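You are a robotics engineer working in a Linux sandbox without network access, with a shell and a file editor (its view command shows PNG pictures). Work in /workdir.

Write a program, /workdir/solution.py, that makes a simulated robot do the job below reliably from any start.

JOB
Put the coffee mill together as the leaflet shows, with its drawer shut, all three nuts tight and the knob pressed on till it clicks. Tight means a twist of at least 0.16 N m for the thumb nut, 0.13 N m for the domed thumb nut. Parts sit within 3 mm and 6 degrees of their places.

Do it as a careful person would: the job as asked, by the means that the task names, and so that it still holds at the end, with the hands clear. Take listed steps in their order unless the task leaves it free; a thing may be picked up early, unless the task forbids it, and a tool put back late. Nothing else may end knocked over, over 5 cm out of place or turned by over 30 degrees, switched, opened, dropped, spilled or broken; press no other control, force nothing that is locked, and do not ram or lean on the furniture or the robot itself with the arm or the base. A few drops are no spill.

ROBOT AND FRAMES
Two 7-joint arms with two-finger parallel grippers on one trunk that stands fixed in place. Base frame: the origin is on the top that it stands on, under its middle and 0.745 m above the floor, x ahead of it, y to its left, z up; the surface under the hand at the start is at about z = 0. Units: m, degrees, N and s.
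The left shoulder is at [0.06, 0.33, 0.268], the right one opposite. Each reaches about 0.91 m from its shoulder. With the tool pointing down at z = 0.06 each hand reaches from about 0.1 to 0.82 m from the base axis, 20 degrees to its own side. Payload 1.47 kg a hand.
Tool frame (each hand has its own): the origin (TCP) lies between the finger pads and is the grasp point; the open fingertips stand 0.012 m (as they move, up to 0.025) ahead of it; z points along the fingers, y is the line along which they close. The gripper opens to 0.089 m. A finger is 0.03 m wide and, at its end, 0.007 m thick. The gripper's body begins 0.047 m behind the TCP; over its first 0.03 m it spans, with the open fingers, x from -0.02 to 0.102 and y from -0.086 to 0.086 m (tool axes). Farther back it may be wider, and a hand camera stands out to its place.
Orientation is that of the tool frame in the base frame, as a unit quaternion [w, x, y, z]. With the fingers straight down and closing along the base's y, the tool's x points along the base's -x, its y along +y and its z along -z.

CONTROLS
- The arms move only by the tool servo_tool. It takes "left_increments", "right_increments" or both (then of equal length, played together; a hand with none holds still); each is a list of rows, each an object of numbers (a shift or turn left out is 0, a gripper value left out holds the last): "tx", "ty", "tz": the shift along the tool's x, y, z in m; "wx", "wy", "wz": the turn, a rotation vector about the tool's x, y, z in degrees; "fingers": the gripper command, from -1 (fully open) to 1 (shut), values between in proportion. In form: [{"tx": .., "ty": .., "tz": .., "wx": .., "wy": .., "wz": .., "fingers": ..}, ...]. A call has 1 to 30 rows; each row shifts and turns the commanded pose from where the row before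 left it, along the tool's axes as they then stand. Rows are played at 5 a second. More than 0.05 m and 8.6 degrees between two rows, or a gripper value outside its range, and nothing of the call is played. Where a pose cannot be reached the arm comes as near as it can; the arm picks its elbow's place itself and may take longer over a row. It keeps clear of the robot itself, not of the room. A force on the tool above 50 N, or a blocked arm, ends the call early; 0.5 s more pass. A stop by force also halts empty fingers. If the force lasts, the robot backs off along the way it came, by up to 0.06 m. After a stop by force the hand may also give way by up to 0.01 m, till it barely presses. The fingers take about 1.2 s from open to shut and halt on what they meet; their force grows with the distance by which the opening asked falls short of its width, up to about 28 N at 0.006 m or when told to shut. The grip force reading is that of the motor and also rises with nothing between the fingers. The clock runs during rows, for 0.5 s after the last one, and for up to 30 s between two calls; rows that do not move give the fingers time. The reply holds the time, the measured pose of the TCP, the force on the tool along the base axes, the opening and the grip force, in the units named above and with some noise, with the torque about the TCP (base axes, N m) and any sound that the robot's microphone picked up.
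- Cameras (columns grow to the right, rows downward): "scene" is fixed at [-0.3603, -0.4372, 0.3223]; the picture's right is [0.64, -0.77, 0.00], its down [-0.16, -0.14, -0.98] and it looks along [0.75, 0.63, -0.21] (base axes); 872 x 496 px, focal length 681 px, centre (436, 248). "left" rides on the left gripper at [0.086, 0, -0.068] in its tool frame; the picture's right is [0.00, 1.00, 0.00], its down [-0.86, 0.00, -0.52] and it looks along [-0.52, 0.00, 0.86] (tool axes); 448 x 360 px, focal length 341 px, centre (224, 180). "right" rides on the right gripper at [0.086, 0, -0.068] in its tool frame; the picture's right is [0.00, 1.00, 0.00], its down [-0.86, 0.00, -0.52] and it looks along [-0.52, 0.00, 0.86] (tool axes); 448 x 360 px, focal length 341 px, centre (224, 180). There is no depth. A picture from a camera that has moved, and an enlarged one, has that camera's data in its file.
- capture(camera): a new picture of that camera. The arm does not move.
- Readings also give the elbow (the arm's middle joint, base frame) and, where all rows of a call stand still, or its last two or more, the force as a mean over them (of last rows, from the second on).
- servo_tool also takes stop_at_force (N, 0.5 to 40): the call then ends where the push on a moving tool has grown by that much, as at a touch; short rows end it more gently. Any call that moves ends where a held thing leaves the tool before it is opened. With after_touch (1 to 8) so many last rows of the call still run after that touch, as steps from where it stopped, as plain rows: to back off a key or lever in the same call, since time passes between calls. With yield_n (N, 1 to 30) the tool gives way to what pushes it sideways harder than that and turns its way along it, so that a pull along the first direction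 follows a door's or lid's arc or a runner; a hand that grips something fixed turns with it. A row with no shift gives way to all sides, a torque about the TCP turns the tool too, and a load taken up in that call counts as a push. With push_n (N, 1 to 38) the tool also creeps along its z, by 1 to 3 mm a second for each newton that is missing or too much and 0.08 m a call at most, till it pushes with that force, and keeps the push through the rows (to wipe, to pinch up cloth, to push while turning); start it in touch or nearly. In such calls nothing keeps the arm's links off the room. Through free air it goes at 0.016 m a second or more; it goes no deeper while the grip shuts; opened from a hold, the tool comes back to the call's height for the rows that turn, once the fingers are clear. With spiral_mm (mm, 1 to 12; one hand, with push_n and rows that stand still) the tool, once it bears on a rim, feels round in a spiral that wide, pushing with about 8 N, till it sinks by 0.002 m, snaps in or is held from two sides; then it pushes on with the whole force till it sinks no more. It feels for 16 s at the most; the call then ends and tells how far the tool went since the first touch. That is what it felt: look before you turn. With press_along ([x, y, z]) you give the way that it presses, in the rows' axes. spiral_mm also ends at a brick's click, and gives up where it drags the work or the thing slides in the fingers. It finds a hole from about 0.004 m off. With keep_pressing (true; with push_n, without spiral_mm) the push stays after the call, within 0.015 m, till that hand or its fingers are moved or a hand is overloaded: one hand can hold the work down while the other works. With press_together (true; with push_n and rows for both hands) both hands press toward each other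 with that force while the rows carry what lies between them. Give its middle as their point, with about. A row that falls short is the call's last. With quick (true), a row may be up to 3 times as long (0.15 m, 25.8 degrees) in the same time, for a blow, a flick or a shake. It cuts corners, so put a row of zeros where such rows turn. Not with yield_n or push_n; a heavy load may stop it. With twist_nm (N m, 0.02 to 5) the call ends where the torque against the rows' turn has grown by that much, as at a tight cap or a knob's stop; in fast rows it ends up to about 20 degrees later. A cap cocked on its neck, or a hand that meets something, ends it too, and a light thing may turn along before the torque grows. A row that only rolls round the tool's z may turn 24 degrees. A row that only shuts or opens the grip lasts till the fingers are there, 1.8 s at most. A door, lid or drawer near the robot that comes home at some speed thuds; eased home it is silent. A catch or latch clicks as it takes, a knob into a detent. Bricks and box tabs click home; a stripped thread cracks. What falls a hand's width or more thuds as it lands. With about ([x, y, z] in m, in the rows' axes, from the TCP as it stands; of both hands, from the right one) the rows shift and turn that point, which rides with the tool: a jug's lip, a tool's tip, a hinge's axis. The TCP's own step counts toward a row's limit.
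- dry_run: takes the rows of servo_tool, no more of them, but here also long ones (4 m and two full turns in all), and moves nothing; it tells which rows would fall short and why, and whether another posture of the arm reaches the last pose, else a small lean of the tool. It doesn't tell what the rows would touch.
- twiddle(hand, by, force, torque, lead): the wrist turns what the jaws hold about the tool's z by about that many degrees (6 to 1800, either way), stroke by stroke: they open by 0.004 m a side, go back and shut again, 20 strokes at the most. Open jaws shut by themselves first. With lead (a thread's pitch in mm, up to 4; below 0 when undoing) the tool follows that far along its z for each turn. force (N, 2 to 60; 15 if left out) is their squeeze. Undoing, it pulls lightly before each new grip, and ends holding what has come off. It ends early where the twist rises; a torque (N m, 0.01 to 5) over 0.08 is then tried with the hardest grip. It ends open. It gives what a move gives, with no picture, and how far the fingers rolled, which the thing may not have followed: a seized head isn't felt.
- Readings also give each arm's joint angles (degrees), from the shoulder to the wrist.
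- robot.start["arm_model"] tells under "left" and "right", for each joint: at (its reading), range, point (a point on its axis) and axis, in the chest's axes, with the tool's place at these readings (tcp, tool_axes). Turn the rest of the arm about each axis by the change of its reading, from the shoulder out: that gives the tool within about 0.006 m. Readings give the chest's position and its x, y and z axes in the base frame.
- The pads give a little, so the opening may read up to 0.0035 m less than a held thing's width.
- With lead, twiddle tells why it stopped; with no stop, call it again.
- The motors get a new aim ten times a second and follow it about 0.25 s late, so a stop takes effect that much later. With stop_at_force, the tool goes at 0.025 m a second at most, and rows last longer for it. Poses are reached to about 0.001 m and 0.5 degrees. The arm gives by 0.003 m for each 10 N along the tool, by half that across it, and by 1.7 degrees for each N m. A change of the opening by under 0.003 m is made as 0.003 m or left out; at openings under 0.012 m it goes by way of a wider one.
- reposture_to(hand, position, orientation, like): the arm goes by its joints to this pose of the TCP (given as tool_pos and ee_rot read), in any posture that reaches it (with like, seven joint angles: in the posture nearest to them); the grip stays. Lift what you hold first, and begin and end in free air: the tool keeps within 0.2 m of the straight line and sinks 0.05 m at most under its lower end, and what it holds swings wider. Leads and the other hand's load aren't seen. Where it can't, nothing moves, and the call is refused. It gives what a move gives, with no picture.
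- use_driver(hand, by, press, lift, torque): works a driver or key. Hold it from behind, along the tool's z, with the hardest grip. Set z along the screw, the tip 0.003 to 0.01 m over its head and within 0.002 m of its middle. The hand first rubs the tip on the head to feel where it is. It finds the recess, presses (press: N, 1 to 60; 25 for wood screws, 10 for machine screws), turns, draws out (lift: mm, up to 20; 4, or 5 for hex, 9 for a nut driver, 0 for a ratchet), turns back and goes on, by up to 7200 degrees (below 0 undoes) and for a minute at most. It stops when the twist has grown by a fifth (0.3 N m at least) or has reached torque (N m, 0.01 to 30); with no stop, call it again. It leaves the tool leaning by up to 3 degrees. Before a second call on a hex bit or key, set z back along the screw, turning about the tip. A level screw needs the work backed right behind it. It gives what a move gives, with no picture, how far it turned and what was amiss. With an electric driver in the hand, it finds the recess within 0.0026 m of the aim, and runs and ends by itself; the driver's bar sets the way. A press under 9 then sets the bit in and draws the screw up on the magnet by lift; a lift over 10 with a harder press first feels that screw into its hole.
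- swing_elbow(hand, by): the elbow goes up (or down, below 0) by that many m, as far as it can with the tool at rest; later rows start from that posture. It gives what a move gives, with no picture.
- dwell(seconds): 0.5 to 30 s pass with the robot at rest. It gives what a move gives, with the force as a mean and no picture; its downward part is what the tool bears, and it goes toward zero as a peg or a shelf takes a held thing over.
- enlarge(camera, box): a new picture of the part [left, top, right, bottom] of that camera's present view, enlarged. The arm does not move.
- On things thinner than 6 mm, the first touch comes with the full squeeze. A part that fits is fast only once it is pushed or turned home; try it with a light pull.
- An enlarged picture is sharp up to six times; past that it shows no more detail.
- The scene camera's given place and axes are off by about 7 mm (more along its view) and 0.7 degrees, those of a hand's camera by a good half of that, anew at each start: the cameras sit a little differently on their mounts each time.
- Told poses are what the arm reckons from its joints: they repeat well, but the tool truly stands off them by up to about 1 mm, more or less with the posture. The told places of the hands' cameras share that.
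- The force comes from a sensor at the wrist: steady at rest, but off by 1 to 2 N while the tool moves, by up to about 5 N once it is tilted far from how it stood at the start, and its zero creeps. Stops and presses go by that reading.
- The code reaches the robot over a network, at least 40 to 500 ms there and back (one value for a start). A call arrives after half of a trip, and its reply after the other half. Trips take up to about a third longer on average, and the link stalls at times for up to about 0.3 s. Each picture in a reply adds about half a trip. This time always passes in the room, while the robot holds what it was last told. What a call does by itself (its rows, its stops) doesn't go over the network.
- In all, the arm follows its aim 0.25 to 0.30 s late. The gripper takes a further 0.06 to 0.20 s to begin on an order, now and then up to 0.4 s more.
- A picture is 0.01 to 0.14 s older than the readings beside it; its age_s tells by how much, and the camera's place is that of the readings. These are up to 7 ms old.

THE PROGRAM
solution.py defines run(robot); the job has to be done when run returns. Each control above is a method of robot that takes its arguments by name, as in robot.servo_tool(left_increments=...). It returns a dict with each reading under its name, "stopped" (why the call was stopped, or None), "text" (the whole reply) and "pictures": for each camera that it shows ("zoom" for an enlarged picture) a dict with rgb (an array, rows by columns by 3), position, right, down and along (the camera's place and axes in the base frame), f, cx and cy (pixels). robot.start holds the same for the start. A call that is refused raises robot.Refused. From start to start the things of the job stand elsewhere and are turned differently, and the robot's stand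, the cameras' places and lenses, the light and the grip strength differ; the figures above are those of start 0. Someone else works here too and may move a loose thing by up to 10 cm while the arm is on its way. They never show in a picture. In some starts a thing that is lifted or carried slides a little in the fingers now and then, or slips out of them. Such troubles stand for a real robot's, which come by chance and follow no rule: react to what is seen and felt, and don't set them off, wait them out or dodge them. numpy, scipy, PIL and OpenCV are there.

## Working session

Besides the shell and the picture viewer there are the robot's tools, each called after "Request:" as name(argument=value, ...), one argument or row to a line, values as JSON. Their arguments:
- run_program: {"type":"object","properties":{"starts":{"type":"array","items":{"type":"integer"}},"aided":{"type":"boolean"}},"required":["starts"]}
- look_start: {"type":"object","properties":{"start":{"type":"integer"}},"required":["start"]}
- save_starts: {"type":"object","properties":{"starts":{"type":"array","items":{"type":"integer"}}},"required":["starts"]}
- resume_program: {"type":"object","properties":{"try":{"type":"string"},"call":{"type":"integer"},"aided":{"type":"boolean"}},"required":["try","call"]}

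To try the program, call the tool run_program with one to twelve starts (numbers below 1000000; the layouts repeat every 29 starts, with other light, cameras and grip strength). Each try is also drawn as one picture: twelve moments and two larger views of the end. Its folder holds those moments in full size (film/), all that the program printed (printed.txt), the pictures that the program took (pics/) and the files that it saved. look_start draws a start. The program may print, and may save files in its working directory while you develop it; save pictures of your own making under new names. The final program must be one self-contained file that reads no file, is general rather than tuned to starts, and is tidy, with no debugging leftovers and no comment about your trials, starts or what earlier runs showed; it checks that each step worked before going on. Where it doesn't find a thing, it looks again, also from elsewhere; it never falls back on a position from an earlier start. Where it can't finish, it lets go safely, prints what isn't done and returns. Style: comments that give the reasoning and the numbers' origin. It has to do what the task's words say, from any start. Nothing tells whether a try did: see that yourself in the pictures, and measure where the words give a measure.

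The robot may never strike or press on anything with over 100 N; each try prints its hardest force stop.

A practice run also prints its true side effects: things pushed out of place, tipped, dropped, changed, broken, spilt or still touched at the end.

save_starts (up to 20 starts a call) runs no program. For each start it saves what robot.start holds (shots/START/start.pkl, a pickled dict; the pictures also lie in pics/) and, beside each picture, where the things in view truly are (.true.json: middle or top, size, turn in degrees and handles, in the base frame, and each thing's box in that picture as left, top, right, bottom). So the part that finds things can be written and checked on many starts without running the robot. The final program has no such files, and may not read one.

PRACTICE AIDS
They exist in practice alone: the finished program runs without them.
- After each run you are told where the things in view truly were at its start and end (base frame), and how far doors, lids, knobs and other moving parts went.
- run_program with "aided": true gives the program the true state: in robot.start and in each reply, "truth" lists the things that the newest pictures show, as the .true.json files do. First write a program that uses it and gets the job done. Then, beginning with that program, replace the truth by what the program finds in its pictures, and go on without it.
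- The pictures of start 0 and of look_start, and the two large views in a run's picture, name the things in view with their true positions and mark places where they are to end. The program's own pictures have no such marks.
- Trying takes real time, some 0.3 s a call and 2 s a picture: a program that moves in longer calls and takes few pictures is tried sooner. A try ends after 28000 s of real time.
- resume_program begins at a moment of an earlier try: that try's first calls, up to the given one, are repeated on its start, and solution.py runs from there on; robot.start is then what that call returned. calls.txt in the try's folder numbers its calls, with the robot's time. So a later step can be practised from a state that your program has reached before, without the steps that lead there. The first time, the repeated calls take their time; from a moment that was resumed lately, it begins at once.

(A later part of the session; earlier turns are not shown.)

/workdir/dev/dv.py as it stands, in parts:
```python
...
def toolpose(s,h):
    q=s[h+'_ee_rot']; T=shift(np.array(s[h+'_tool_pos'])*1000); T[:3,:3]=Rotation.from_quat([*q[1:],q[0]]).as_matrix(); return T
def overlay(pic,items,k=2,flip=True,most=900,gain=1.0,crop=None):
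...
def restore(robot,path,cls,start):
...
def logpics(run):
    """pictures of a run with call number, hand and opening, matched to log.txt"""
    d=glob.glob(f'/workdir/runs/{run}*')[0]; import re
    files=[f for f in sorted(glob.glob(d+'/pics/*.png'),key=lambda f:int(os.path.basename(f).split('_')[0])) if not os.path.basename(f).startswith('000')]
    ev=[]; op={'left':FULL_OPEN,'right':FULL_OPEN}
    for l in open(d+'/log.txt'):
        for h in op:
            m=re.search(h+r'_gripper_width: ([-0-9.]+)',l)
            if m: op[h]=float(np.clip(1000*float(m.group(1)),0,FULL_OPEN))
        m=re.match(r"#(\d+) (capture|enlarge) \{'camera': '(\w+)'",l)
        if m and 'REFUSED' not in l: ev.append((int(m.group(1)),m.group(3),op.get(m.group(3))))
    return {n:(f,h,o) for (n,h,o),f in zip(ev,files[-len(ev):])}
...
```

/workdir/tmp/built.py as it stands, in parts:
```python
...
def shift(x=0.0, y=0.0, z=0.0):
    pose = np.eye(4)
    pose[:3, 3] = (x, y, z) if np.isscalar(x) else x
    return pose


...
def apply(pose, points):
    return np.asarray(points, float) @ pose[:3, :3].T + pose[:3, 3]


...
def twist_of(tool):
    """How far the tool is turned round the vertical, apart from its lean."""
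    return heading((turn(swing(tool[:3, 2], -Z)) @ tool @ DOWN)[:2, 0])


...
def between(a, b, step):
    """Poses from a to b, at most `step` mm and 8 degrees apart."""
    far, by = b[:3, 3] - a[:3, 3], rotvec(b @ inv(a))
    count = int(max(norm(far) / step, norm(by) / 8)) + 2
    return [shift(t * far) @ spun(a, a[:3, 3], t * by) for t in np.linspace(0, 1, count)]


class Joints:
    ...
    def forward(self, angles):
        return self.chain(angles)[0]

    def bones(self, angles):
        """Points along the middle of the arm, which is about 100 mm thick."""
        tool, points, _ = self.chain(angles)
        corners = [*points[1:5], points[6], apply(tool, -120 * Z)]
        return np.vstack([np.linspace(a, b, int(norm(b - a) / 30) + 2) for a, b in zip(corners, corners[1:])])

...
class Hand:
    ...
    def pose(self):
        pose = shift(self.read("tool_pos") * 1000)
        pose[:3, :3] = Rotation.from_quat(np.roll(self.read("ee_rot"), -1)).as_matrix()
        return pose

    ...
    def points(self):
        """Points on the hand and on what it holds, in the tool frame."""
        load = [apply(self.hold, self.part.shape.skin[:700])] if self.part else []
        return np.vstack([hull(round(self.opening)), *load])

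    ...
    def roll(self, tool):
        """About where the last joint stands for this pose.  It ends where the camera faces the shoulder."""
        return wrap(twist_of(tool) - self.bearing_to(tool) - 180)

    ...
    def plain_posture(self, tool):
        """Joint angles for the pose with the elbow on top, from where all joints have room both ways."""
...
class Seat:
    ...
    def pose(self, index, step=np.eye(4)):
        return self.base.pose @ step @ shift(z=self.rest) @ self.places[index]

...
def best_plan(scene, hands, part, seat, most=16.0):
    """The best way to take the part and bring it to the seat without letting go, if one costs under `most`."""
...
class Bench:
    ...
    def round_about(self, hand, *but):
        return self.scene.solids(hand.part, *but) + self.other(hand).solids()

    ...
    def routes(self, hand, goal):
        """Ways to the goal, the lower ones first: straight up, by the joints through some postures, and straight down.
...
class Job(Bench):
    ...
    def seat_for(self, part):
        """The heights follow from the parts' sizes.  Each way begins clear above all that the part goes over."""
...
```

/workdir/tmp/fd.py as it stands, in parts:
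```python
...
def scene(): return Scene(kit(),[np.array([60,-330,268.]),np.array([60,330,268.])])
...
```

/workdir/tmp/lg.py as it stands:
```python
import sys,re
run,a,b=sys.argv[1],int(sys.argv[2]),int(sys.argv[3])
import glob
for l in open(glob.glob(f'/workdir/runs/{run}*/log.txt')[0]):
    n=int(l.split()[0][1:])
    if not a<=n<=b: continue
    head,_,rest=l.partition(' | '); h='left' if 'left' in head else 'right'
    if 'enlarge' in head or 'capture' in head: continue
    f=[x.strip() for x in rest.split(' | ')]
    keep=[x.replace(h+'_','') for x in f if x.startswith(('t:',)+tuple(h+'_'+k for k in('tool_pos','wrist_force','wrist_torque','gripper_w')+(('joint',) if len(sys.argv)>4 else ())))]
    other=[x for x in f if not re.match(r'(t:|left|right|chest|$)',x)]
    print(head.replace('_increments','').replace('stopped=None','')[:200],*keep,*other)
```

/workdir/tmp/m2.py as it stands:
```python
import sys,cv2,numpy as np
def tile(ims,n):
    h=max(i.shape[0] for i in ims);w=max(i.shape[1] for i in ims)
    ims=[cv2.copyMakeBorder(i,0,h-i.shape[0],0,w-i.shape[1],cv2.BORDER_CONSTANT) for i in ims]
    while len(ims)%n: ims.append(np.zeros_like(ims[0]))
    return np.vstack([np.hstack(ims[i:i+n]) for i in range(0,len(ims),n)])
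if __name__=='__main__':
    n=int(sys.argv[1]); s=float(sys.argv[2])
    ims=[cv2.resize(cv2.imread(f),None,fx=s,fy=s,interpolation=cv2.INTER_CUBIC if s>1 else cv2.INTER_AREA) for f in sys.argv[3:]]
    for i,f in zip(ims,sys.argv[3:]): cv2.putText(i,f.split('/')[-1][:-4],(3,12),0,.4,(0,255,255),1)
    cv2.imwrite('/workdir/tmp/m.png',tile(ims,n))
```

```bash
cd /workdir && cd runs/025_start1 && ls v8[3-9].jpg v9*.jpg v10[0-4].jpg; python3 ../../tmp/m2.py 4 0.7 v84.jpg v85.jpg v88.jpg v89.jpg v90.jpg v91.jpg v92.jpg v93.jpg v96.jpg v97.jpg v98.jpg v99.jpg
```

```text
v100.jpg
v101.jpg
v102.jpg
v103.jpg
v104.jpg
v83.jpg
v84.jpg
v85.jpg
v86.jpg
v87.jpg
v88.jpg
v89.jpg
v9.jpg
v90.jpg
v91.jpg
v92.jpg
v93.jpg
v94.jpg
v95.jpg
v96.jpg
v97.jpg
v98.jpg
v99.jpg
```

View /workdir/tmp/m.png

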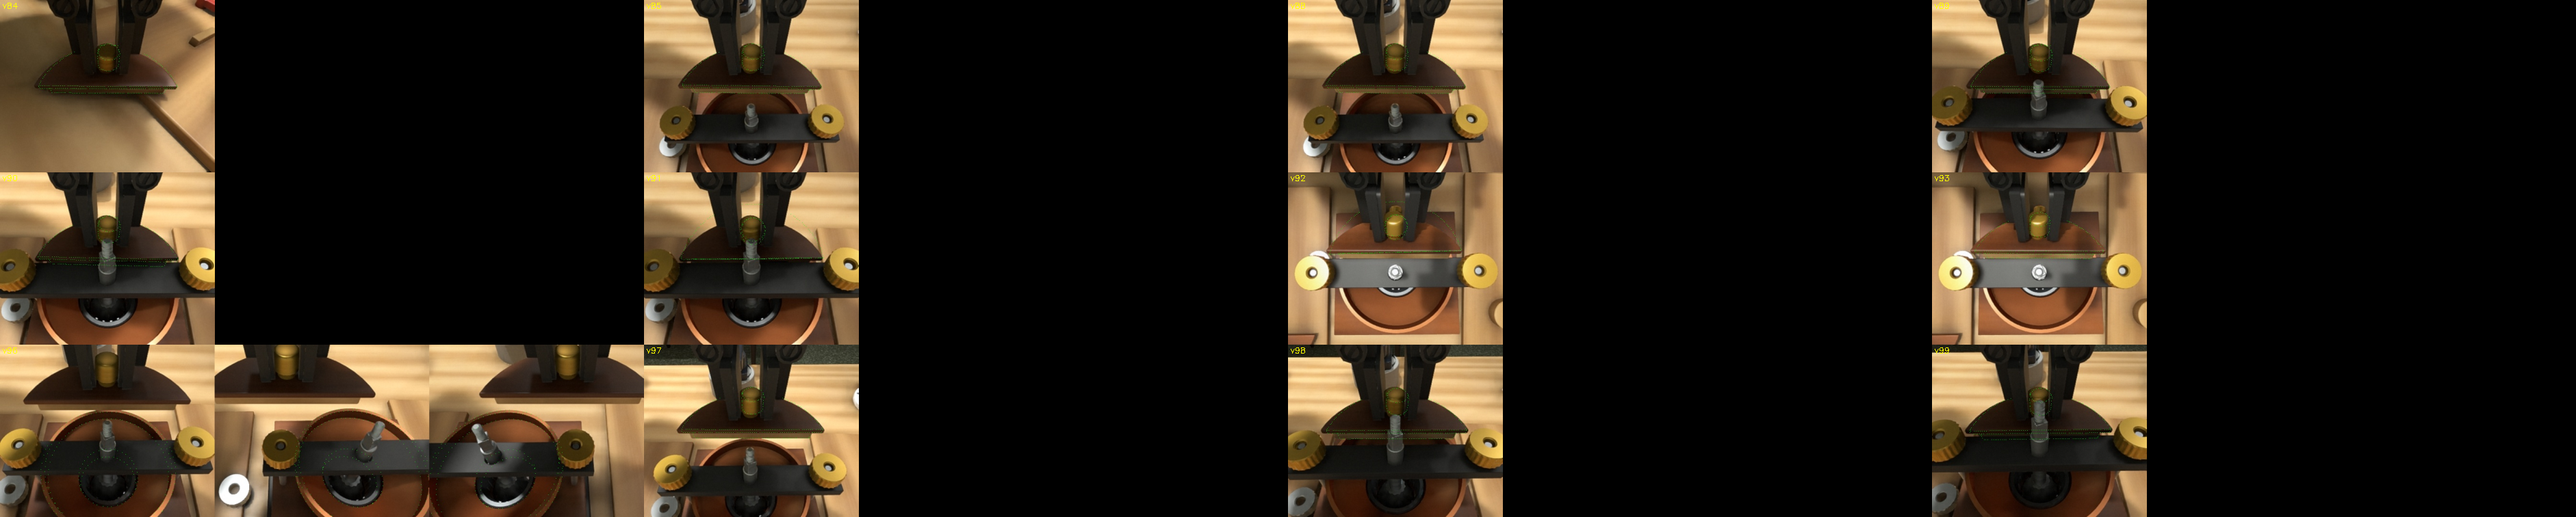

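```bash
cd /workdir && for s in 7 3; do echo == $s; grep "twiddle\|before turning\|inspect thumb\|inspect bridge\|Trying\|felt round\|fed\|setting\|refused" runs/025_start$s/printed.txt | sed "s/('case', [^)]*), //; s/('nut', \[[0-9]*, -[0-9]*, [0-9]\{1,2\}\], [^)]*)//g; s/the twist at the wrist rose to the torque asked for/ROSE/; s/fingers rolled/roll/" | cut -c1-190 | head -75; done; grep -h REFUSED runs/025*/log.txt | sed 's/.*REFUSED//' | cut -c1-200 | sort | uniq -c
```

```text
== 7
#43 refused [[ -24.   -38.1   -0.6  133.3   -0.3   84.8 -134.5]
#44 refused [[ -24.   -38.1   -0.6  133.3   -0.3   84.8 -134.5]
#45 refused [[ -24.   -38.1   -0.6  133.3   -0.3   84.8 -134.5]
#46 refused [[ -24.   -38.1   -0.6  133.3   -0.3   84.8 -134.5]
Trying again, as the spindle isn't where it was.
Trying again, as the spindle isn't where it was.
#254 setting down [248. 536.   0.] 0.0 
Trying again, as the spindle isn't where it was.
#265 setting down [248. 536.   0.] 0.0 
#301 fed True [0.2 0.3 0.4] 
#346 fed True [ 0.2  0.  -0.1] 
#408 fed True [ 0.1  0.4 -0.5] 
Trying again, as the hopper slipped out of the fingers.
Trying again, as the hopper slipped out of the fingers.
#490 setting down [240. 548.   0.] 0.0 
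#522 fed True [-0.3 -0.4  0.4] 
#570 fed False [-0.7 -0.6 -3. ] 
#631 fed True [0.3 0.4 0. ] 
#645 inspect bridge bar 0.8 [ 0.7  0.5 -0.1] 0.0 [('bar', [349, 91, 126], -90.0)] [v60]
#693 fed True [-0.2 -0.4  4.9] 
#700 felt round [0.  1.3 0. ] [-0.5  0.3  4.4] [ 0.  -0.2 -0.4] 
#706 felt round [-0.  -1.3  0. ] [-0.9 -0.9  5.1] [0.4 0.6 0.1] 
#712 felt round [1.3 0.  0. ] [ 1.9 -0.2  6.5] [0.2 0.4 0.7] 
#718 felt round [-1.3  0.   0. ] [-1.  -0.3  0.1] [0.7 0.2 0.6] 
#729 before turning 0.86 [ 0.1 -0.   6.3] 0.0 [v69]
#736 twiddle None [-0.5  0.1 -2.1] -59 36.1 [0.6 0.1 0.3] ['roll: 720.0', 'strokes: 5'] [, ('nut', [348, 35, 141], 166.0), ] 
#741 twiddle None [-0.8 -0.9 -1.4] -52 35.7 [0.4 0.  0.2] ['roll: 720.0', 'strokes: 6'] [, ('nut', [348, 35, 139], 164.0), ] 
#746 twiddle None [-0.9 -0.8 -3. ] -46 36.1 [ 0.7 -0.2  0. ] ['roll: 720.0', 'strokes: 5'] [, ('nut', [348, 35, 137], 176.0), ] 
#751 twiddle ROSE [-0.4 -0.1 -2.9] 29 35.7 [0.7 0.3 0.3] ['roll: 185.0', 'strokes: 4'] [, ('nut', [348, 35, 136], -35.0), ] 
#762 inspect thumb nut 0.8 [-0.2 -0.1 -0.8] 0.0 [, ('nut', [348, 35, 136], -35.0), ] [v71]
#808 fed True [-0.5  0.1  4.7] 
#815 felt round [0.  1.3 0. ] [-0.3  0.2  5.2] [ 0.4 -0.1  0.8] 
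#821 felt round [-0.  -1.3  0. ] [-0.1 -1.5  5.6] [0.2 0.5 0. ] 
#827 felt round [1.3 0.  0. ] [ 1.7 -0.1  6.3] [0.4 0.4 0.8] 
#833 felt round [-1.3  0.   0. ] [-0.8 -0.6  0.7] [0.6 0.1 0.4] 
#845 before turning 0.88 [-0.5  0.1  6.8] 0.0 [v80]
#852 twiddle None [ 0.1  0.1 -2.2] -59 36.1 [ 0.4  0.5 -0.1] ['roll: 720.0', 'strokes: 5'] [('nut', [348, 145, 141], -120.0), ('nut', [348, 35, 136], -35.0), ] 
#857 twiddle None [-0.3  0.2 -5.1] -33 36.1 [0.7 0.3 0. ] ['roll: 720.0', 'strokes: 6'] [('nut', [348, 145, 139], -121.0), ('nut', [348, 35, 136], -35.0), ] 
#862 twiddle it turns too hard, or the strokes slip, at about 0.19 N m [-0.7  0.5 -5.4] -103 36.1 [0.4 0.  0.1] ['roll: 187.0', 'strokes: 3'] [('nut', [348, 145, 138], -9.0), ('nut', [348, 3
#867 twiddle ROSE [-0.2  0.2 -5.6] -25 35.7 [0.3 0.3 0.2] ['roll: 40.0', 'strokes: 2'] [('nut', [348, 145, 138], -65.0), ('nut', [348, 35, 137], -35.0), ] 
#878 inspect thumb nut 0.85 [-0.   0.1  1.6] 0.0 [('nut', [348, 145, 138], -65.0), ('nut', [348, 35, 137], -35.0), ] [v82]
#888 before turning 0.85 [-1.8  0.3 -0.3] 0.0 [v83]
#895 twiddle ROSE [ 0.4  0.1 -0.5] -126 35.7 [ 0.4 -0.1  0. ] ['roll: 1.0', 'strokes: 2'] [('nut', [348, 145, 138], -65.0), ('nut', [348, 35, 137], -35.0), ] 
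#906 inspect thumb nut 0.88 [-0.4  0.   0.2] 0.0 [('nut', [348, 145, 138], -65.0), ('nut', [348, 35, 137], -35.0), ] [v85]
#916 inspect thumb nut 0.83 [-0.3  0.4  1.3] 0.0 [('nut', [348, 145, 138], -65.0), ('nut', [348, 35, 137], -35.0), ] [v87]
#966 fed True [0.1 0.6 1.1] 
#1029 fed True [-0.6  0.1  7.1] 
#1036 felt round [0.  1.3 0. ] [-0.3  1.5  7.3] [0.3 0.1 0.9] 
#1042 felt round [-0.  -1.3  0. ] [ 0.  -1.3  7.3] [0.9 0.4 0.4] 
#1048 felt round [1.3 0.  0. ] [1.7 0.5 8.6] [-0.1 -0.1  0.4] 
#1054 felt round [-1.3  0.   0. ] [-1.   0.3  6.6] [0.8 0.2 0.4] 
#1060 felt round [1.7 1.7 0. ] [2.1 1.  9.5] [-1.3  0.2  0.2] 
#1066 felt round [-1.7 -1.7  0. ] [-1.3 -1.2  7. ] [1.3 0.1 0.5] 
#1072 felt round [-1.7  1.7  0. ] [-1.3  1.6  6.8] [ 0.5 -0.1  1.1] 
#1078 felt round [ 1.7 -1.7  0. ] [ 1.8 -1.   8.2] [-0.2  0.3  0.2] 
#1085 felt round [0.  2.4 0. ] [0.5 2.6 7.6] [0.7 0.2 0. ] 
#1088 felt round [-0.  -2.4  0. ] [-0.4 -2.4  7.1] [0.9 0.2 0.4] 
#1094 felt round [2.4 0.  0. ] [2.8 0.3 9.1] [-2.6  0.3  0.5] 
#1100 felt round [-2.4  0.   0. ] [-2.1  0.2  6.8] [1.1 0.1 0.6] 
Trying again, as the half lid doesn't go on.
#1130 fed True [-0.2  1.1  7.2] 
#1137 felt round [0. 0. 0.] [-0.3  0.5  0.5] [ 0.9 -0.2  0.8] 
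#1187 fed True [0.2 0.8 0.5] 
Trying again, as no way was found to handle the notched wheel.
Trying again, as no way was found to handle the notched wheel.
Trying again, as no way was found to handle the notched wheel.
Trying again, as no way was found to handle the notched wheel.
Trying again, as the left hand has no free way.
Trying again, as the left hand has no free way.
#1255 setting down [ 148. -148.    0.] 0.0 
Trying again, as the left hand has no free way.
#1255 setting down [ 148. -148.    0.] 0.0 
Trying again, as the left hand has no free way.
#1255 setting down [ 148. -148.    0.] 0.0 
Trying again, as the left hand has no free way.
== 3
#43 refused [[ -23.8  -37.7   -0.6  133.1   -0.4   84.6 -134.2]
#44 refused [[ -23.8  -37.7   -0.6  133.1   -0.4   84.6 -134.2]
#45 refused [[ -23.8  -37.7   -0.6  133.1   -0.4   84.6 -134.2]
#46 refused [[ -23.8  -37.7   -0.6  133.1   -0.4   84.6 -134.2]
#271 fed True [ 0.3 -0.1  1.5] 
#328 fed True [ 0.5 -0.4 11.6] 
#335 felt round [0.  1.3 0. ] [ 0.2  0.2 11.9] [ 0.8 -0.8 -1.1] 
#341 felt round [-0.  -1.3  0. ] [-0.3 -1.6 -0.3] [ 1.   0.  -0.9] 
#401 fed True [ 0.6 -0.3 -2.4] 
#466 fed True [ 0.9  0.4 19.9] 
#473 felt round [0.  1.3 0. ] [ 0.5  1.6 20.4] [ 0.  -0.5 -1.2] 
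#477 felt round [-0.  -1.3  0. ] [ 0.2 -0.8 20.2] [ 0.  -0.4  0.6] 
#483 felt round [1.3 0.  0. ] [ 1.7  0.7 -0.1] [-0.4 -0.7  0.7] 
#497 inspect bridge bar 0.81 [ 0.2  0.6 -0.2] 0.0 [('bar', [348, 91, 126], -90.0)] [v46]
#543 fed True [-0.1 -0.3  0.2] 
#555 before turning 0.86 [0.2 0.9 6.3] 0.0 [v54]
#558 twiddle None [ 0.4 -1.1 -2.8] 120 35.6 [ 0.1  0.  -0.4] ['roll: 720.0', 'strokes: 7'] [('nut', [348, 35, 141], 117.0), , ] 
#560 twiddle None [ 0.2 -1.6 -4.2] -58 35.6 [ 0.1 -0.3 -0.4] ['roll: 720.0', 'strokes: 6'] [('nut', [348, 35, 139], 119.0), , ] 
#565 twiddle None [ 0.6 -1.  -5.8] -58 35.6 [-0.2 -0.1  0.1] ['roll: 720.0', 'strokes: 7'] [('nut', [348, 35, 137], 120.0), , ] 
#570 twiddle ROSE [ 0.9 -1.2 -6.4] -18 35.6 [-0.5  0.2 -0.2] ['roll: 177.0', 'strokes: 3'] [('nut', [348, 35, 136], -78.0), , ] 
#581 inspect thumb nut 0.88 [ 0.4 -0.3 -0.1] 0.0 [('nut', [348, 35, 136], -78.0), , ] [v56]
#631 fed True [ 0.1 -0.3 -0.1] 
#642 before turning 0.88 [-0.3  0.9  5.5] 0.0 [v64]
#649 twiddle None [ 0.6  0.  -2.3] -59 35.6 [-0.1  0.1 -0.2] ['roll: 720.0', 'strokes: 5'] [('nut', [348, 35, 136], -78.0), ('nut', [348, 145, 141], 68.0), ] 
#654 twiddle None [ 1.  -0.3 -5.4] -33 35.1 [0.1 0.4 0. ] ['roll: 720.0', 'strokes: 6'] [('nut', [348, 35, 136], -78.0), ('nut', [348, 145, 139], 70.0), ] 
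#659 twiddle ROSE [ 1.  -0.6 -6.3] -128 36.5 [0.1 0.2 0.2] ['roll: 237.0', 'strokes: 3'] [('nut', [348, 35, 137], -78.0), ('nut', [348, 145, 138], 156.0), ] 
#670 inspect thumb nut 0.86 [ 0.3 -0.   1.4] 0.0 [('nut', [348, 35, 137], -78.0), ('nut', [348, 145, 138], 156.0), ] [v66]
#680 before turning 0.86 [ 0.1  0.9 -0.1] 0.0 [v67]
#687 twiddle ROSE [ 1.2 -0.1  0.6] 103 36.5 [0.  0.4 0. ] ['roll: 15.0', 'strokes: 2'] [('nut', [348, 35, 137], -77.0), ('nut', [348, 145, 138], 157.0), ] 
#698 inspect thumb nut 0.87 [ 0.1  0.2 -0.3] 0.0 [('nut', [348, 35, 137], -77.0), ('nut', [348, 145, 138], 157.0), ] [v69]
#708 inspect thumb nut 0.46 [ 0.7 -0.6  1.1] 0.0 [('nut', [348, 35, 137], -77.0), ('nut', [348, 145, 138], 157.0), ] [v71]
#760 fed True [0.2 0.5 5.7] 
#767 felt round [0.  1.3 0. ] [-0.3  1.9  5.9] [ 0.2  0.  -0.3] 
#770 felt round [-0.  -1.3  0. ] [ 0.4 -0.6 -1. ] [ 0.4 -0.3 -0.1] 
#830 fed True [0.3 0.6 1.6] 
Trying again, as the left hand has no free way.
Trying again, as the left hand has no free way.
#868 setting down [332. 280.  10.] 0.0 
Trying again, as the left hand has no free way.
#868 setting down [332. 280.  10.] 0.0 
Trying again, as the left hand has no free way.
#868 setting down [332. 280.  10.] 0.0 
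Trying again, as the left hand has no free way.
#868 setting down [332. 280.  10.] 0.0 
Trying again, as the left hand has no free way.
#868 setting down [332. 280.  10.] 0.0 
Trying again, as the left hand has no free way.
#868 setting down [332. 280.  10.] 0.0 
Trying again, as the left hand has no free way.
#868 setting down [332. 280.  10.] 0.0 
Trying again, as the left hand has no free way.
#868 setting down [332. 280.  10.] 0.0 
Trying again, as the left hand has no free way.
#868 setting down [332. 280.  10.] 0.0 
Trying again, as the left hand has no free way.
#868 setting down [ 148. -148.    0.] 0.0 
Trying again, as the left hand has no free way.
     19  it found no way there; nothing moved
```

```bash
cd /workdir
cat > tmp/d1.py <<'EOF'
import sys; sys.path.insert(0,'/workdir/dev')
from dv import *
import re
class R:
    start={}; Refused=Exception
b=restore(R,'runs/025_start3/state_s8.pkl',Job,3)
H={h.name:h for h in b.hands}
rows=[]
for f in glob.glob('runs/025*/log.txt'):
    for l in open(f):
        if 'reposture_to' in l:
            h=H[re.search("'hand': '(\w+)'",l).group(1)]; a=np.array(eval(re.search("'like': (\[.*?\])",l).group(1)))
            bn=h.joints.bones(a); d=norm(bn[:,:2],axis=1); d2=norm(bn[:,:2]+h.shoulder[:2]*[-1,1],axis=1)
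            rows.append((round(d.min()),bn[d.argmin()].round(),round(d2.min()),'REF' if 'REFUSED' in l else 'ok',h.name,a.round(),h.joints.forward(a)[:3,3].round()))
rows.sort(key=lambda r:r[0])
seen=set()
for r in rows:
    k=(r[0]//4,r[3],r[4])
    if k not in seen and (r[0]<150 or r[3]=='REF'): seen.add(k); print(*r)
w=b.scene.parts[9]; seat=b.seat_for(w)
for h in b.hands:
    p=best_plan(b.scene,[h],w,seat,30); print(h.name,p and (p.cost,p.grip[:3,3]))
    if p:
        T=p.start@p.grip; G=seat.pose(p.index)@p.grip; print(h.plain_posture(T),h.plain_posture(G),h.roll(T),h.roll(G))
EOF
python3 tmp/d1.py 2>&1 | grep -v Warn; python3 tmp/lg.py 025_start3 866 870 j | cut -c1-300
```

```text
  h=H[re.search("'hand': '(\w+)'",l).group(1)]; a=np.array(eval(re.search("'like': (\[.*?\])",l).group(1)))
  h=H[re.search("'hand': '(\w+)'",l).group(1)]; a=np.array(eval(re.search("'like': (\[.*?\])",l).group(1)))
102 [ -12. -101.  436.] 437 ok right [-72. -55.   0. 145.  -0.  90. 118.] [ 122. -528.  310.]
105 [102. -22. 648.] 223 ok right [ 82.  -4.   0.  91.   3.  92. -58.] [109. 118. 420.]
108 [106. -19. 372.] 295 ok right [ 82. -11.   0. 144. -20.  47.  96.] [159.  40. 150.]
111 [110. -16. 518.] 200 REF right [ 81.   1.   0. 111.   0.  68. -69.] [135. 145. 258.]
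113 [113.  -8. 504.] 166 REF right [ 81.  15.  -0.  98. -32.  64. -89.] [252. 219. 265.]
117 [113. -29. 475.] 166 REF right [ 80.  18.  -0. 104. -35.  56. -84.] [252. 219. 200.]
127 [125. -20. 343.] 301 ok right [ 78.  -7.   0. 145.  -0.  42.  79.] [137.  39. 115.]
128 [ 91. -90. 540.] 422 ok right [ 81. -41.  -0. 120.   3. 102. -99.] [ 84. -90. 420.]
135 [ 91. 100. 400.] 431 ok left [  81.  -50.   -0.  148.    3.   83. -100.] [ 84. 100. 280.]
147 [140.  45. 505.] 234 ok left [ 74.   3.  -0. 113.  -0.  65.  71.] [ 192. -135.  230.]
148 [ -82. -123.  418.] 475 ok right [ -56.  -59.   -0.  165.    0.   75. -126.] [ 175. -496.  200.]
right (np.float64(2.4253226246714843), array([-0.  ,  0.  , 26.82]))
[ 49.26   5.15  -0.   148.45  -0.38  26.07  86.94] [ 55.71  11.58  -0.   114.62  -0.01  53.83  41.77] -86.6644222976035 -41.760977852555015
left (np.float64(2.4253226246714843), array([-0.  ,  0.  , 26.82]))
[ 56.68  15.4   -0.01 133.49  -0.7   31.05  19.94] [ 39.88 -13.02  -0.   142.89   0.05  50.12  53.81] 19.44403277176059 53.82607578512716
#866 servo_tool {'left': '1 rows'}  t: 1459.3 tool_pos: [0.3069, -0.0455, 0.037] wrist_force: [0.1, 0.3, 0.0] wrist_torque: [-0.04, -0.04, -0.02] gripper_width: 0.0335 joint angles: [54.1, 15.6, 2.5, 133.1, -1.1, 31.3, 21.6]
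#868 servo_tool {'left': '5 rows'}  t: 1461.3 tool_pos: [0.3069, -0.0452, 0.0574] wrist_force: [-0.3, 0.2, -1.0] wrist_torque: [-0.05, -0.09, -0.03] gripper_width: 0.0335 joint angles: [53.8, 12.6, 2.7, 132.9, -0.8, 34.5, 21.4]
```

```bash
cd /workdir && cat > tmp/d2.py <<'EOF'
import sys; sys.path.insert(0,'/workdir/dev')
from dv import *
class R:
    start={}; Refused=Exception
b=restore(R,'runs/025_start3/state_s8.pkl',Job,3)
w=b.scene.parts[9]; seat=b.seat_for(w); h=b.hands[1]
p=best_plan(b.scene,[h],w,seat,30)
def put(h,T,op):
    r=h.readings; r[h.name+'_tool_pos']=T[:3,3]/1000; r[h.name+'_ee_rot']=np.roll(Rotation.from_matrix(T[:3,:3]).as_quat(),1); r[h.name+'_gripper_width']=op/1000; r[h.name+'_joint angles']=h.plain_posture(T)
put(b.hands[0],b.hands[0].parking,30)
T=shift(z=20)@p.start@p.grip; put(h,T,33.5); h.part=w; h.hold=inv(p.grip)
goal=seat.pose(p.index,seat.way[0])@p.grip
pts,sol=h.points(),b.round_about(h)
print([gap(apply(e,pts),sol) for e in (T,goal)], T[:3,3],goal[:3,3],twist_of(T),twist_of(goal))
for up,post,over in b.routes(h,goal):
    across=[h.joints.forward(a+t*(c-a)) for a,c in zip(post,post[1:]) for t in np.linspace(0,1,int(norm(c-a)/4)+2)]
    print(up[2,3].round(),[[round(gap(apply(q,pts),sol)) for q in seg] for seg in (between(T,up,18),across,between(over,goal,18))])
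EOF
python3 tmp/d2.py | cut -c1-250
```

```text
[np.float64(14.240883777367868), np.float64(16.243705218013)] [306.96 -44.01  56.86] [346.87  90.24 208.67] 142.66554150584884 -166.05342413066936
120.0 [[14, 10, 10, 11, 16], [16, 20, 19, 8, -1, -4, 0, 5, 12, 8, 5, 9, 16], [16, 16]]
150.0 [[14, 10, 10, 11, 16, 20, 20], [20, 20, 20, 15, 6, 7, 12, 17, 19, 10, 9, 12, 16], [16, 16]]
185.0 [[14, 10, 10, 11, 17, 20, 20, 20, 20], [20, 20, 20, 20, 20, 20, 20, 20, 17, 14, 14, 16], [16, 16]]
230.0 [[14, 10, 10, 12, 20, 20, 20, 20, 20, 20, 20], [20, 20, 20, 20, 20, 20, 20, 20, 20, 20, 20, 20], [20, 20, 16]]
280.0 [[14, 10, 10, 12, 20, 20, 20, 20, 20, 20, 20, 20, 20, 20], [20, 20, 20, 20, 20, 20, 20, 20, 20, 20, 20, 20], [20, 20, 20, 20, 16]]
340.0 [[14, 10, 10, 12, 20, 20, 20, 20, 20, 20, 20, 20, 20, 20, 20, 20, 20], [20, 20, 20, 20, 20, 20, 20, 20, 20, 20, 20, 20], [20, 20, 20, 20, 20, 20, 20, 20, 16]]
410.0 [[14, 10, 10, 12, 20, 20, 20, 20, 20, 20, 20, 20, 20, 20, 20, 20, 20, 20, 20, 20, 20], [20, 20, 20, 20, 20, 20, 20, 20, 20, 20, 20, 20], [20, 20, 20, 20, 20, 20, 20, 20, 20, 20, 20, 20, 16]]
120.0 [[14, 10, 10, 11, 16], [16, 20, 20, 20, 20, 20, 20, 20, 20, 20, 20, 20, 20, 20, 20, 20, 20, 20, 20, 20, 20, 20, 20, 20, 20, 20, 20, 20, 20, 20, 20, 16], [16, 16]]
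150.0 [[14, 10, 10, 11, 16, 20, 20], [20, 20, 20, 20, 20, 20, 20, 20, 20, 20, 20, 20, 20, 20, 20, 20, 20, 20, 20, 20, 20, 20, 20, 20, 20, 20, 20, 20, 20, 20, 16], [16, 16]]
185.0 [[14, 10, 10, 11, 17, 20, 20, 20, 20], [20, 20, 20, 20, 20, 20, 20, 20, 20, 20, 20, 20, 20, 20, 20, 20, 20, 20, 20, 20, 20, 20, 20, 20, 20, 20, 20, 20, 16], [16, 16]]
230.0 [[14, 10, 10, 12, 20, 20, 20, 20, 20, 20, 20], [20, 20, 20, 20, 20, 20, 20, 20, 20, 20, 20, 20, 20, 20, 20, 20, 20, 20, 20, 20, 20, 20, 20, 20, 20, 20], [20, 20, 16]]
280.0 [[14, 10, 10, 12, 20, 20, 20, 20, 20, 20, 20, 20, 20, 20], [20, 20, 20, 20, 20, 20, 20, 20, 20, 20, 20, 20, 20, 20, 20, 20, 20, 20, 20, 20, 20, 20, 20], [20, 20, 20, 20, 16]]
340.0 [[14, 10, 10, 12, 20, 20, 20, 20, 20, 20, 20, 20, 20, 20, 20, 20, 20], [20, 20, 20, 20, 20, 20, 20, 20, 20, 20, 20, 20, 20, 20, 20, 20, 20, 20, 20], [20, 20, 20, 20, 20, 20, 20, 20, 16]]
410.0 [[14, 10, 10, 12, 20, 20, 20, 20, 20, 20, 20, 20, 20, 20, 20, 20, 20, 20, 20, 20, 20], [20, 20, 20, 20, 20, 20, 20, 20, 20, 20, 20, 20, 20, 20, 20, 20, 20, 20, 20, 20], [20, 20, 20, 20, 20, 20, 20, 20, 20, 20, 20, 20, 16]]
```

```bash
cd /workdir && ls -la . src dev tmp | head -150 && wc -l src/*.py
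```

```text
.:
total 44
drwxr-xr-x  9 agent agent 4096 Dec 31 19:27 .
drwxr-xr-x 22 root  root  4096 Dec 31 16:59 ..
drwxr-xr-x  3 agent agent 4096 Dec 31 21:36 dev
drwxr-xr-x  2 agent agent 4096 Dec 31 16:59 pics
drwxr-xr-x 36 agent agent 4096 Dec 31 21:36 runs
drwxr-xr-x 31 agent agent 4096 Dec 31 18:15 shots
-rw-r--r--  1 agent agent  255 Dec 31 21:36 solution.py
drwxr-xr-x  2 agent agent 4096 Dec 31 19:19 src
drwxr-xr-x  3 agent agent 4096 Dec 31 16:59 start0
drwxr-xr-x  5 agent agent 4096 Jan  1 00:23 tmp

dev:
total 40
drwxr-xr-x 3 agent agent  4096 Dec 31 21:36 .
drwxr-xr-x 9 agent agent  4096 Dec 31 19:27 ..
drwxr-xr-x 2 agent agent  4096 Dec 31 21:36 __pycache__
-rw-r--r-- 1 agent agent   664 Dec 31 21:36 build.py
-rw-r--r-- 1 agent agent  2309 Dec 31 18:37 collect1.py
-rw-r--r-- 1 agent agent 10782 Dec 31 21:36 dv.py
-rw-r--r-- 1 agent agent  2377 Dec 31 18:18 ex.py
-rw-r--r-- 1 agent agent   255 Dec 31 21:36 full.py

src:
total 132
drwxr-xr-x 2 agent agent  4096 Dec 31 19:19 .
drwxr-xr-x 9 agent agent  4096 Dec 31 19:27 ..
-rw-r--r-- 1 agent agent 11607 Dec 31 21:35 a_geom.py
-rw-r--r-- 1 agent agent  7150 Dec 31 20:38 b_parts.py
-rw-r--r-- 1 agent agent 15439 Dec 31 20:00 c_vision.py
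-rw-r--r-- 1 agent agent 10616 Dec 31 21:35 d_hand.py
-rw-r--r-- 1 agent agent 14198 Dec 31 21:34 e_find.py
-rw-r--r-- 1 agent agent  9201 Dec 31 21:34 f_grip.py
-rw-r--r-- 1 agent agent 20080 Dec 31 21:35 g_work.py
-rw-r--r-- 1 agent agent 25672 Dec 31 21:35 h_job.py

tmp:
total 5152
drwxr-xr-x 5 agent agent    4096 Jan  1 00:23 .
drwxr-xr-x 9 agent agent    4096 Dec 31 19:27 ..
-rw-r--r-- 1 agent agent     457 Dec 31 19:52 M7.pkl
drwxr-xr-x 2 agent agent    4096 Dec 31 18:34 __pycache__
-rw-r--r-- 1 agent agent    1580 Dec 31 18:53 b1.py
-rw-r--r-- 1 agent agent     852 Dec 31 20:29 bare.py
-rw-r--r-- 1 agent agent  110752 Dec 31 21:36 built.py
-rw-r--r-- 1 agent agent    1588 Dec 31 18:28 cal1.py
-rw-r--r-- 1 agent agent    1667 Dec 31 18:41 cal2.py
-rw-r--r-- 1 agent agent     889 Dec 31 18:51 cal3.py
-rw-r--r-- 1 agent agent    1858 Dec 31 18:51 cases.pkl
-rw-r--r-- 1 agent agent    2472 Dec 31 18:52 col.py
-rw-r--r-- 1 agent agent    1112 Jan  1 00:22 d1.py
-rw-r--r-- 1 agent agent    1040 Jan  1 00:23 d2.py
-rw-r--r-- 1 agent agent     734 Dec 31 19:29 drv1.py
-rw-r--r-- 1 agent agent    4215 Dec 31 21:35 e.py
-rw-r--r-- 1 agent agent     244 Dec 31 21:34 ed1.py
-rw-r--r-- 1 agent agent     360 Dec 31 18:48 f1.py
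-rw-r--r-- 1 agent agent    2840 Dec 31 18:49 f2.py
-rw-r--r-- 1 agent agent     976 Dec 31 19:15 fd.py
-rw-r--r-- 1 agent agent    1364 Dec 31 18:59 fd2.py
-rw-r--r-- 1 agent agent     795 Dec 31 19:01 fd3.py
-rw-r--r-- 1 agent agent     922 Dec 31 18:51 lab.py
-rw-r--r-- 1 agent agent   23951 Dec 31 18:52 labels.pkl
-rw-r--r-- 1 agent agent     719 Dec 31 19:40 lg.py
-rw-r--r-- 1 agent agent 1579887 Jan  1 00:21 m.png
-rw-r--r-- 1 agent agent 3327599 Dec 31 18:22 m1.png
-rw-r--r-- 1 agent agent     687 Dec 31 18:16 m2.py
-rw-r--r-- 1 agent agent     782 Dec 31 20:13 mk7.py
-rw-r--r-- 1 agent agent     588 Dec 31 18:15 mont.py
-rw-r--r-- 1 agent agent     457 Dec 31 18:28 mount3.pkl
-rw-r--r-- 1 agent agent    3549 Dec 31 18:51 mounts.pkl
-rw-r--r-- 1 agent agent    1372 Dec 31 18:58 o0
-rw-r--r-- 1 agent agent    2031 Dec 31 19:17 o0.txt
-rw-r--r-- 1 agent agent    1377 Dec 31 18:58 o1
-rw-r--r-- 1 agent agent    1694 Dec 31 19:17 o1.txt
-rw-r--r-- 1 agent agent    1275 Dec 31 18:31 parts1.py
-rw-r--r-- 1 agent agent    4265 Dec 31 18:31 parts2.py
-rw-r--r-- 1 agent agent     360 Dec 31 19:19 patch.py
-rw-r--r-- 1 agent agent     676 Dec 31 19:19 pl.py
-rw-r--r-- 1 agent agent     991 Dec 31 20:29 pl2.py
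-rw-r--r-- 1 agent agent     624 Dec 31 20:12 pl3.py
-rw-r--r-- 1 agent agent    1077 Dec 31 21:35 pl4.py
-rw-r--r-- 1 agent agent    1753 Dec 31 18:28 rect.py
-rw-r--r-- 1 agent agent     166 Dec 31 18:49 s1.py
drwxr-xr-x 2 agent agent    4096 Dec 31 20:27 src_ctx5a
drwxr-xr-x 2 agent agent    4096 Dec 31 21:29 src_ctx6a
-rw-r--r-- 1 agent agent     502 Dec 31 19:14 t1.py
-rw-r--r-- 1 agent agent     452 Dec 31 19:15 t2.py
-rw-r--r-- 1 agent agent    1100 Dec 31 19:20 t3.py
-rw-r--r-- 1 agent agent    1265 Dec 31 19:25 t4.py
-rw-r--r-- 1 agent agent     610 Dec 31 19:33 t5.py
-rw-r--r-- 1 agent agent     881 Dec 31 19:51 t6.py
-rw-r--r-- 1 agent agent    1768 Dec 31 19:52 t7.py
-rw-r--r-- 1 agent agent    1238 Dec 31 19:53 t8.py
-rw-r--r-- 1 agent agent     717 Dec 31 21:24 t9.py
-rw-r--r-- 1 agent agent     598 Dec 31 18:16 tab.py
   255 src/a_geom.py
   118 src/b_parts.py
   290 src/c_vision.py
   225 src/d_hand.py
   272 src/e_find.py
   169 src/f_grip.py
   366 src/g_work.py
   466 src/h_job.py
  2161 total
```

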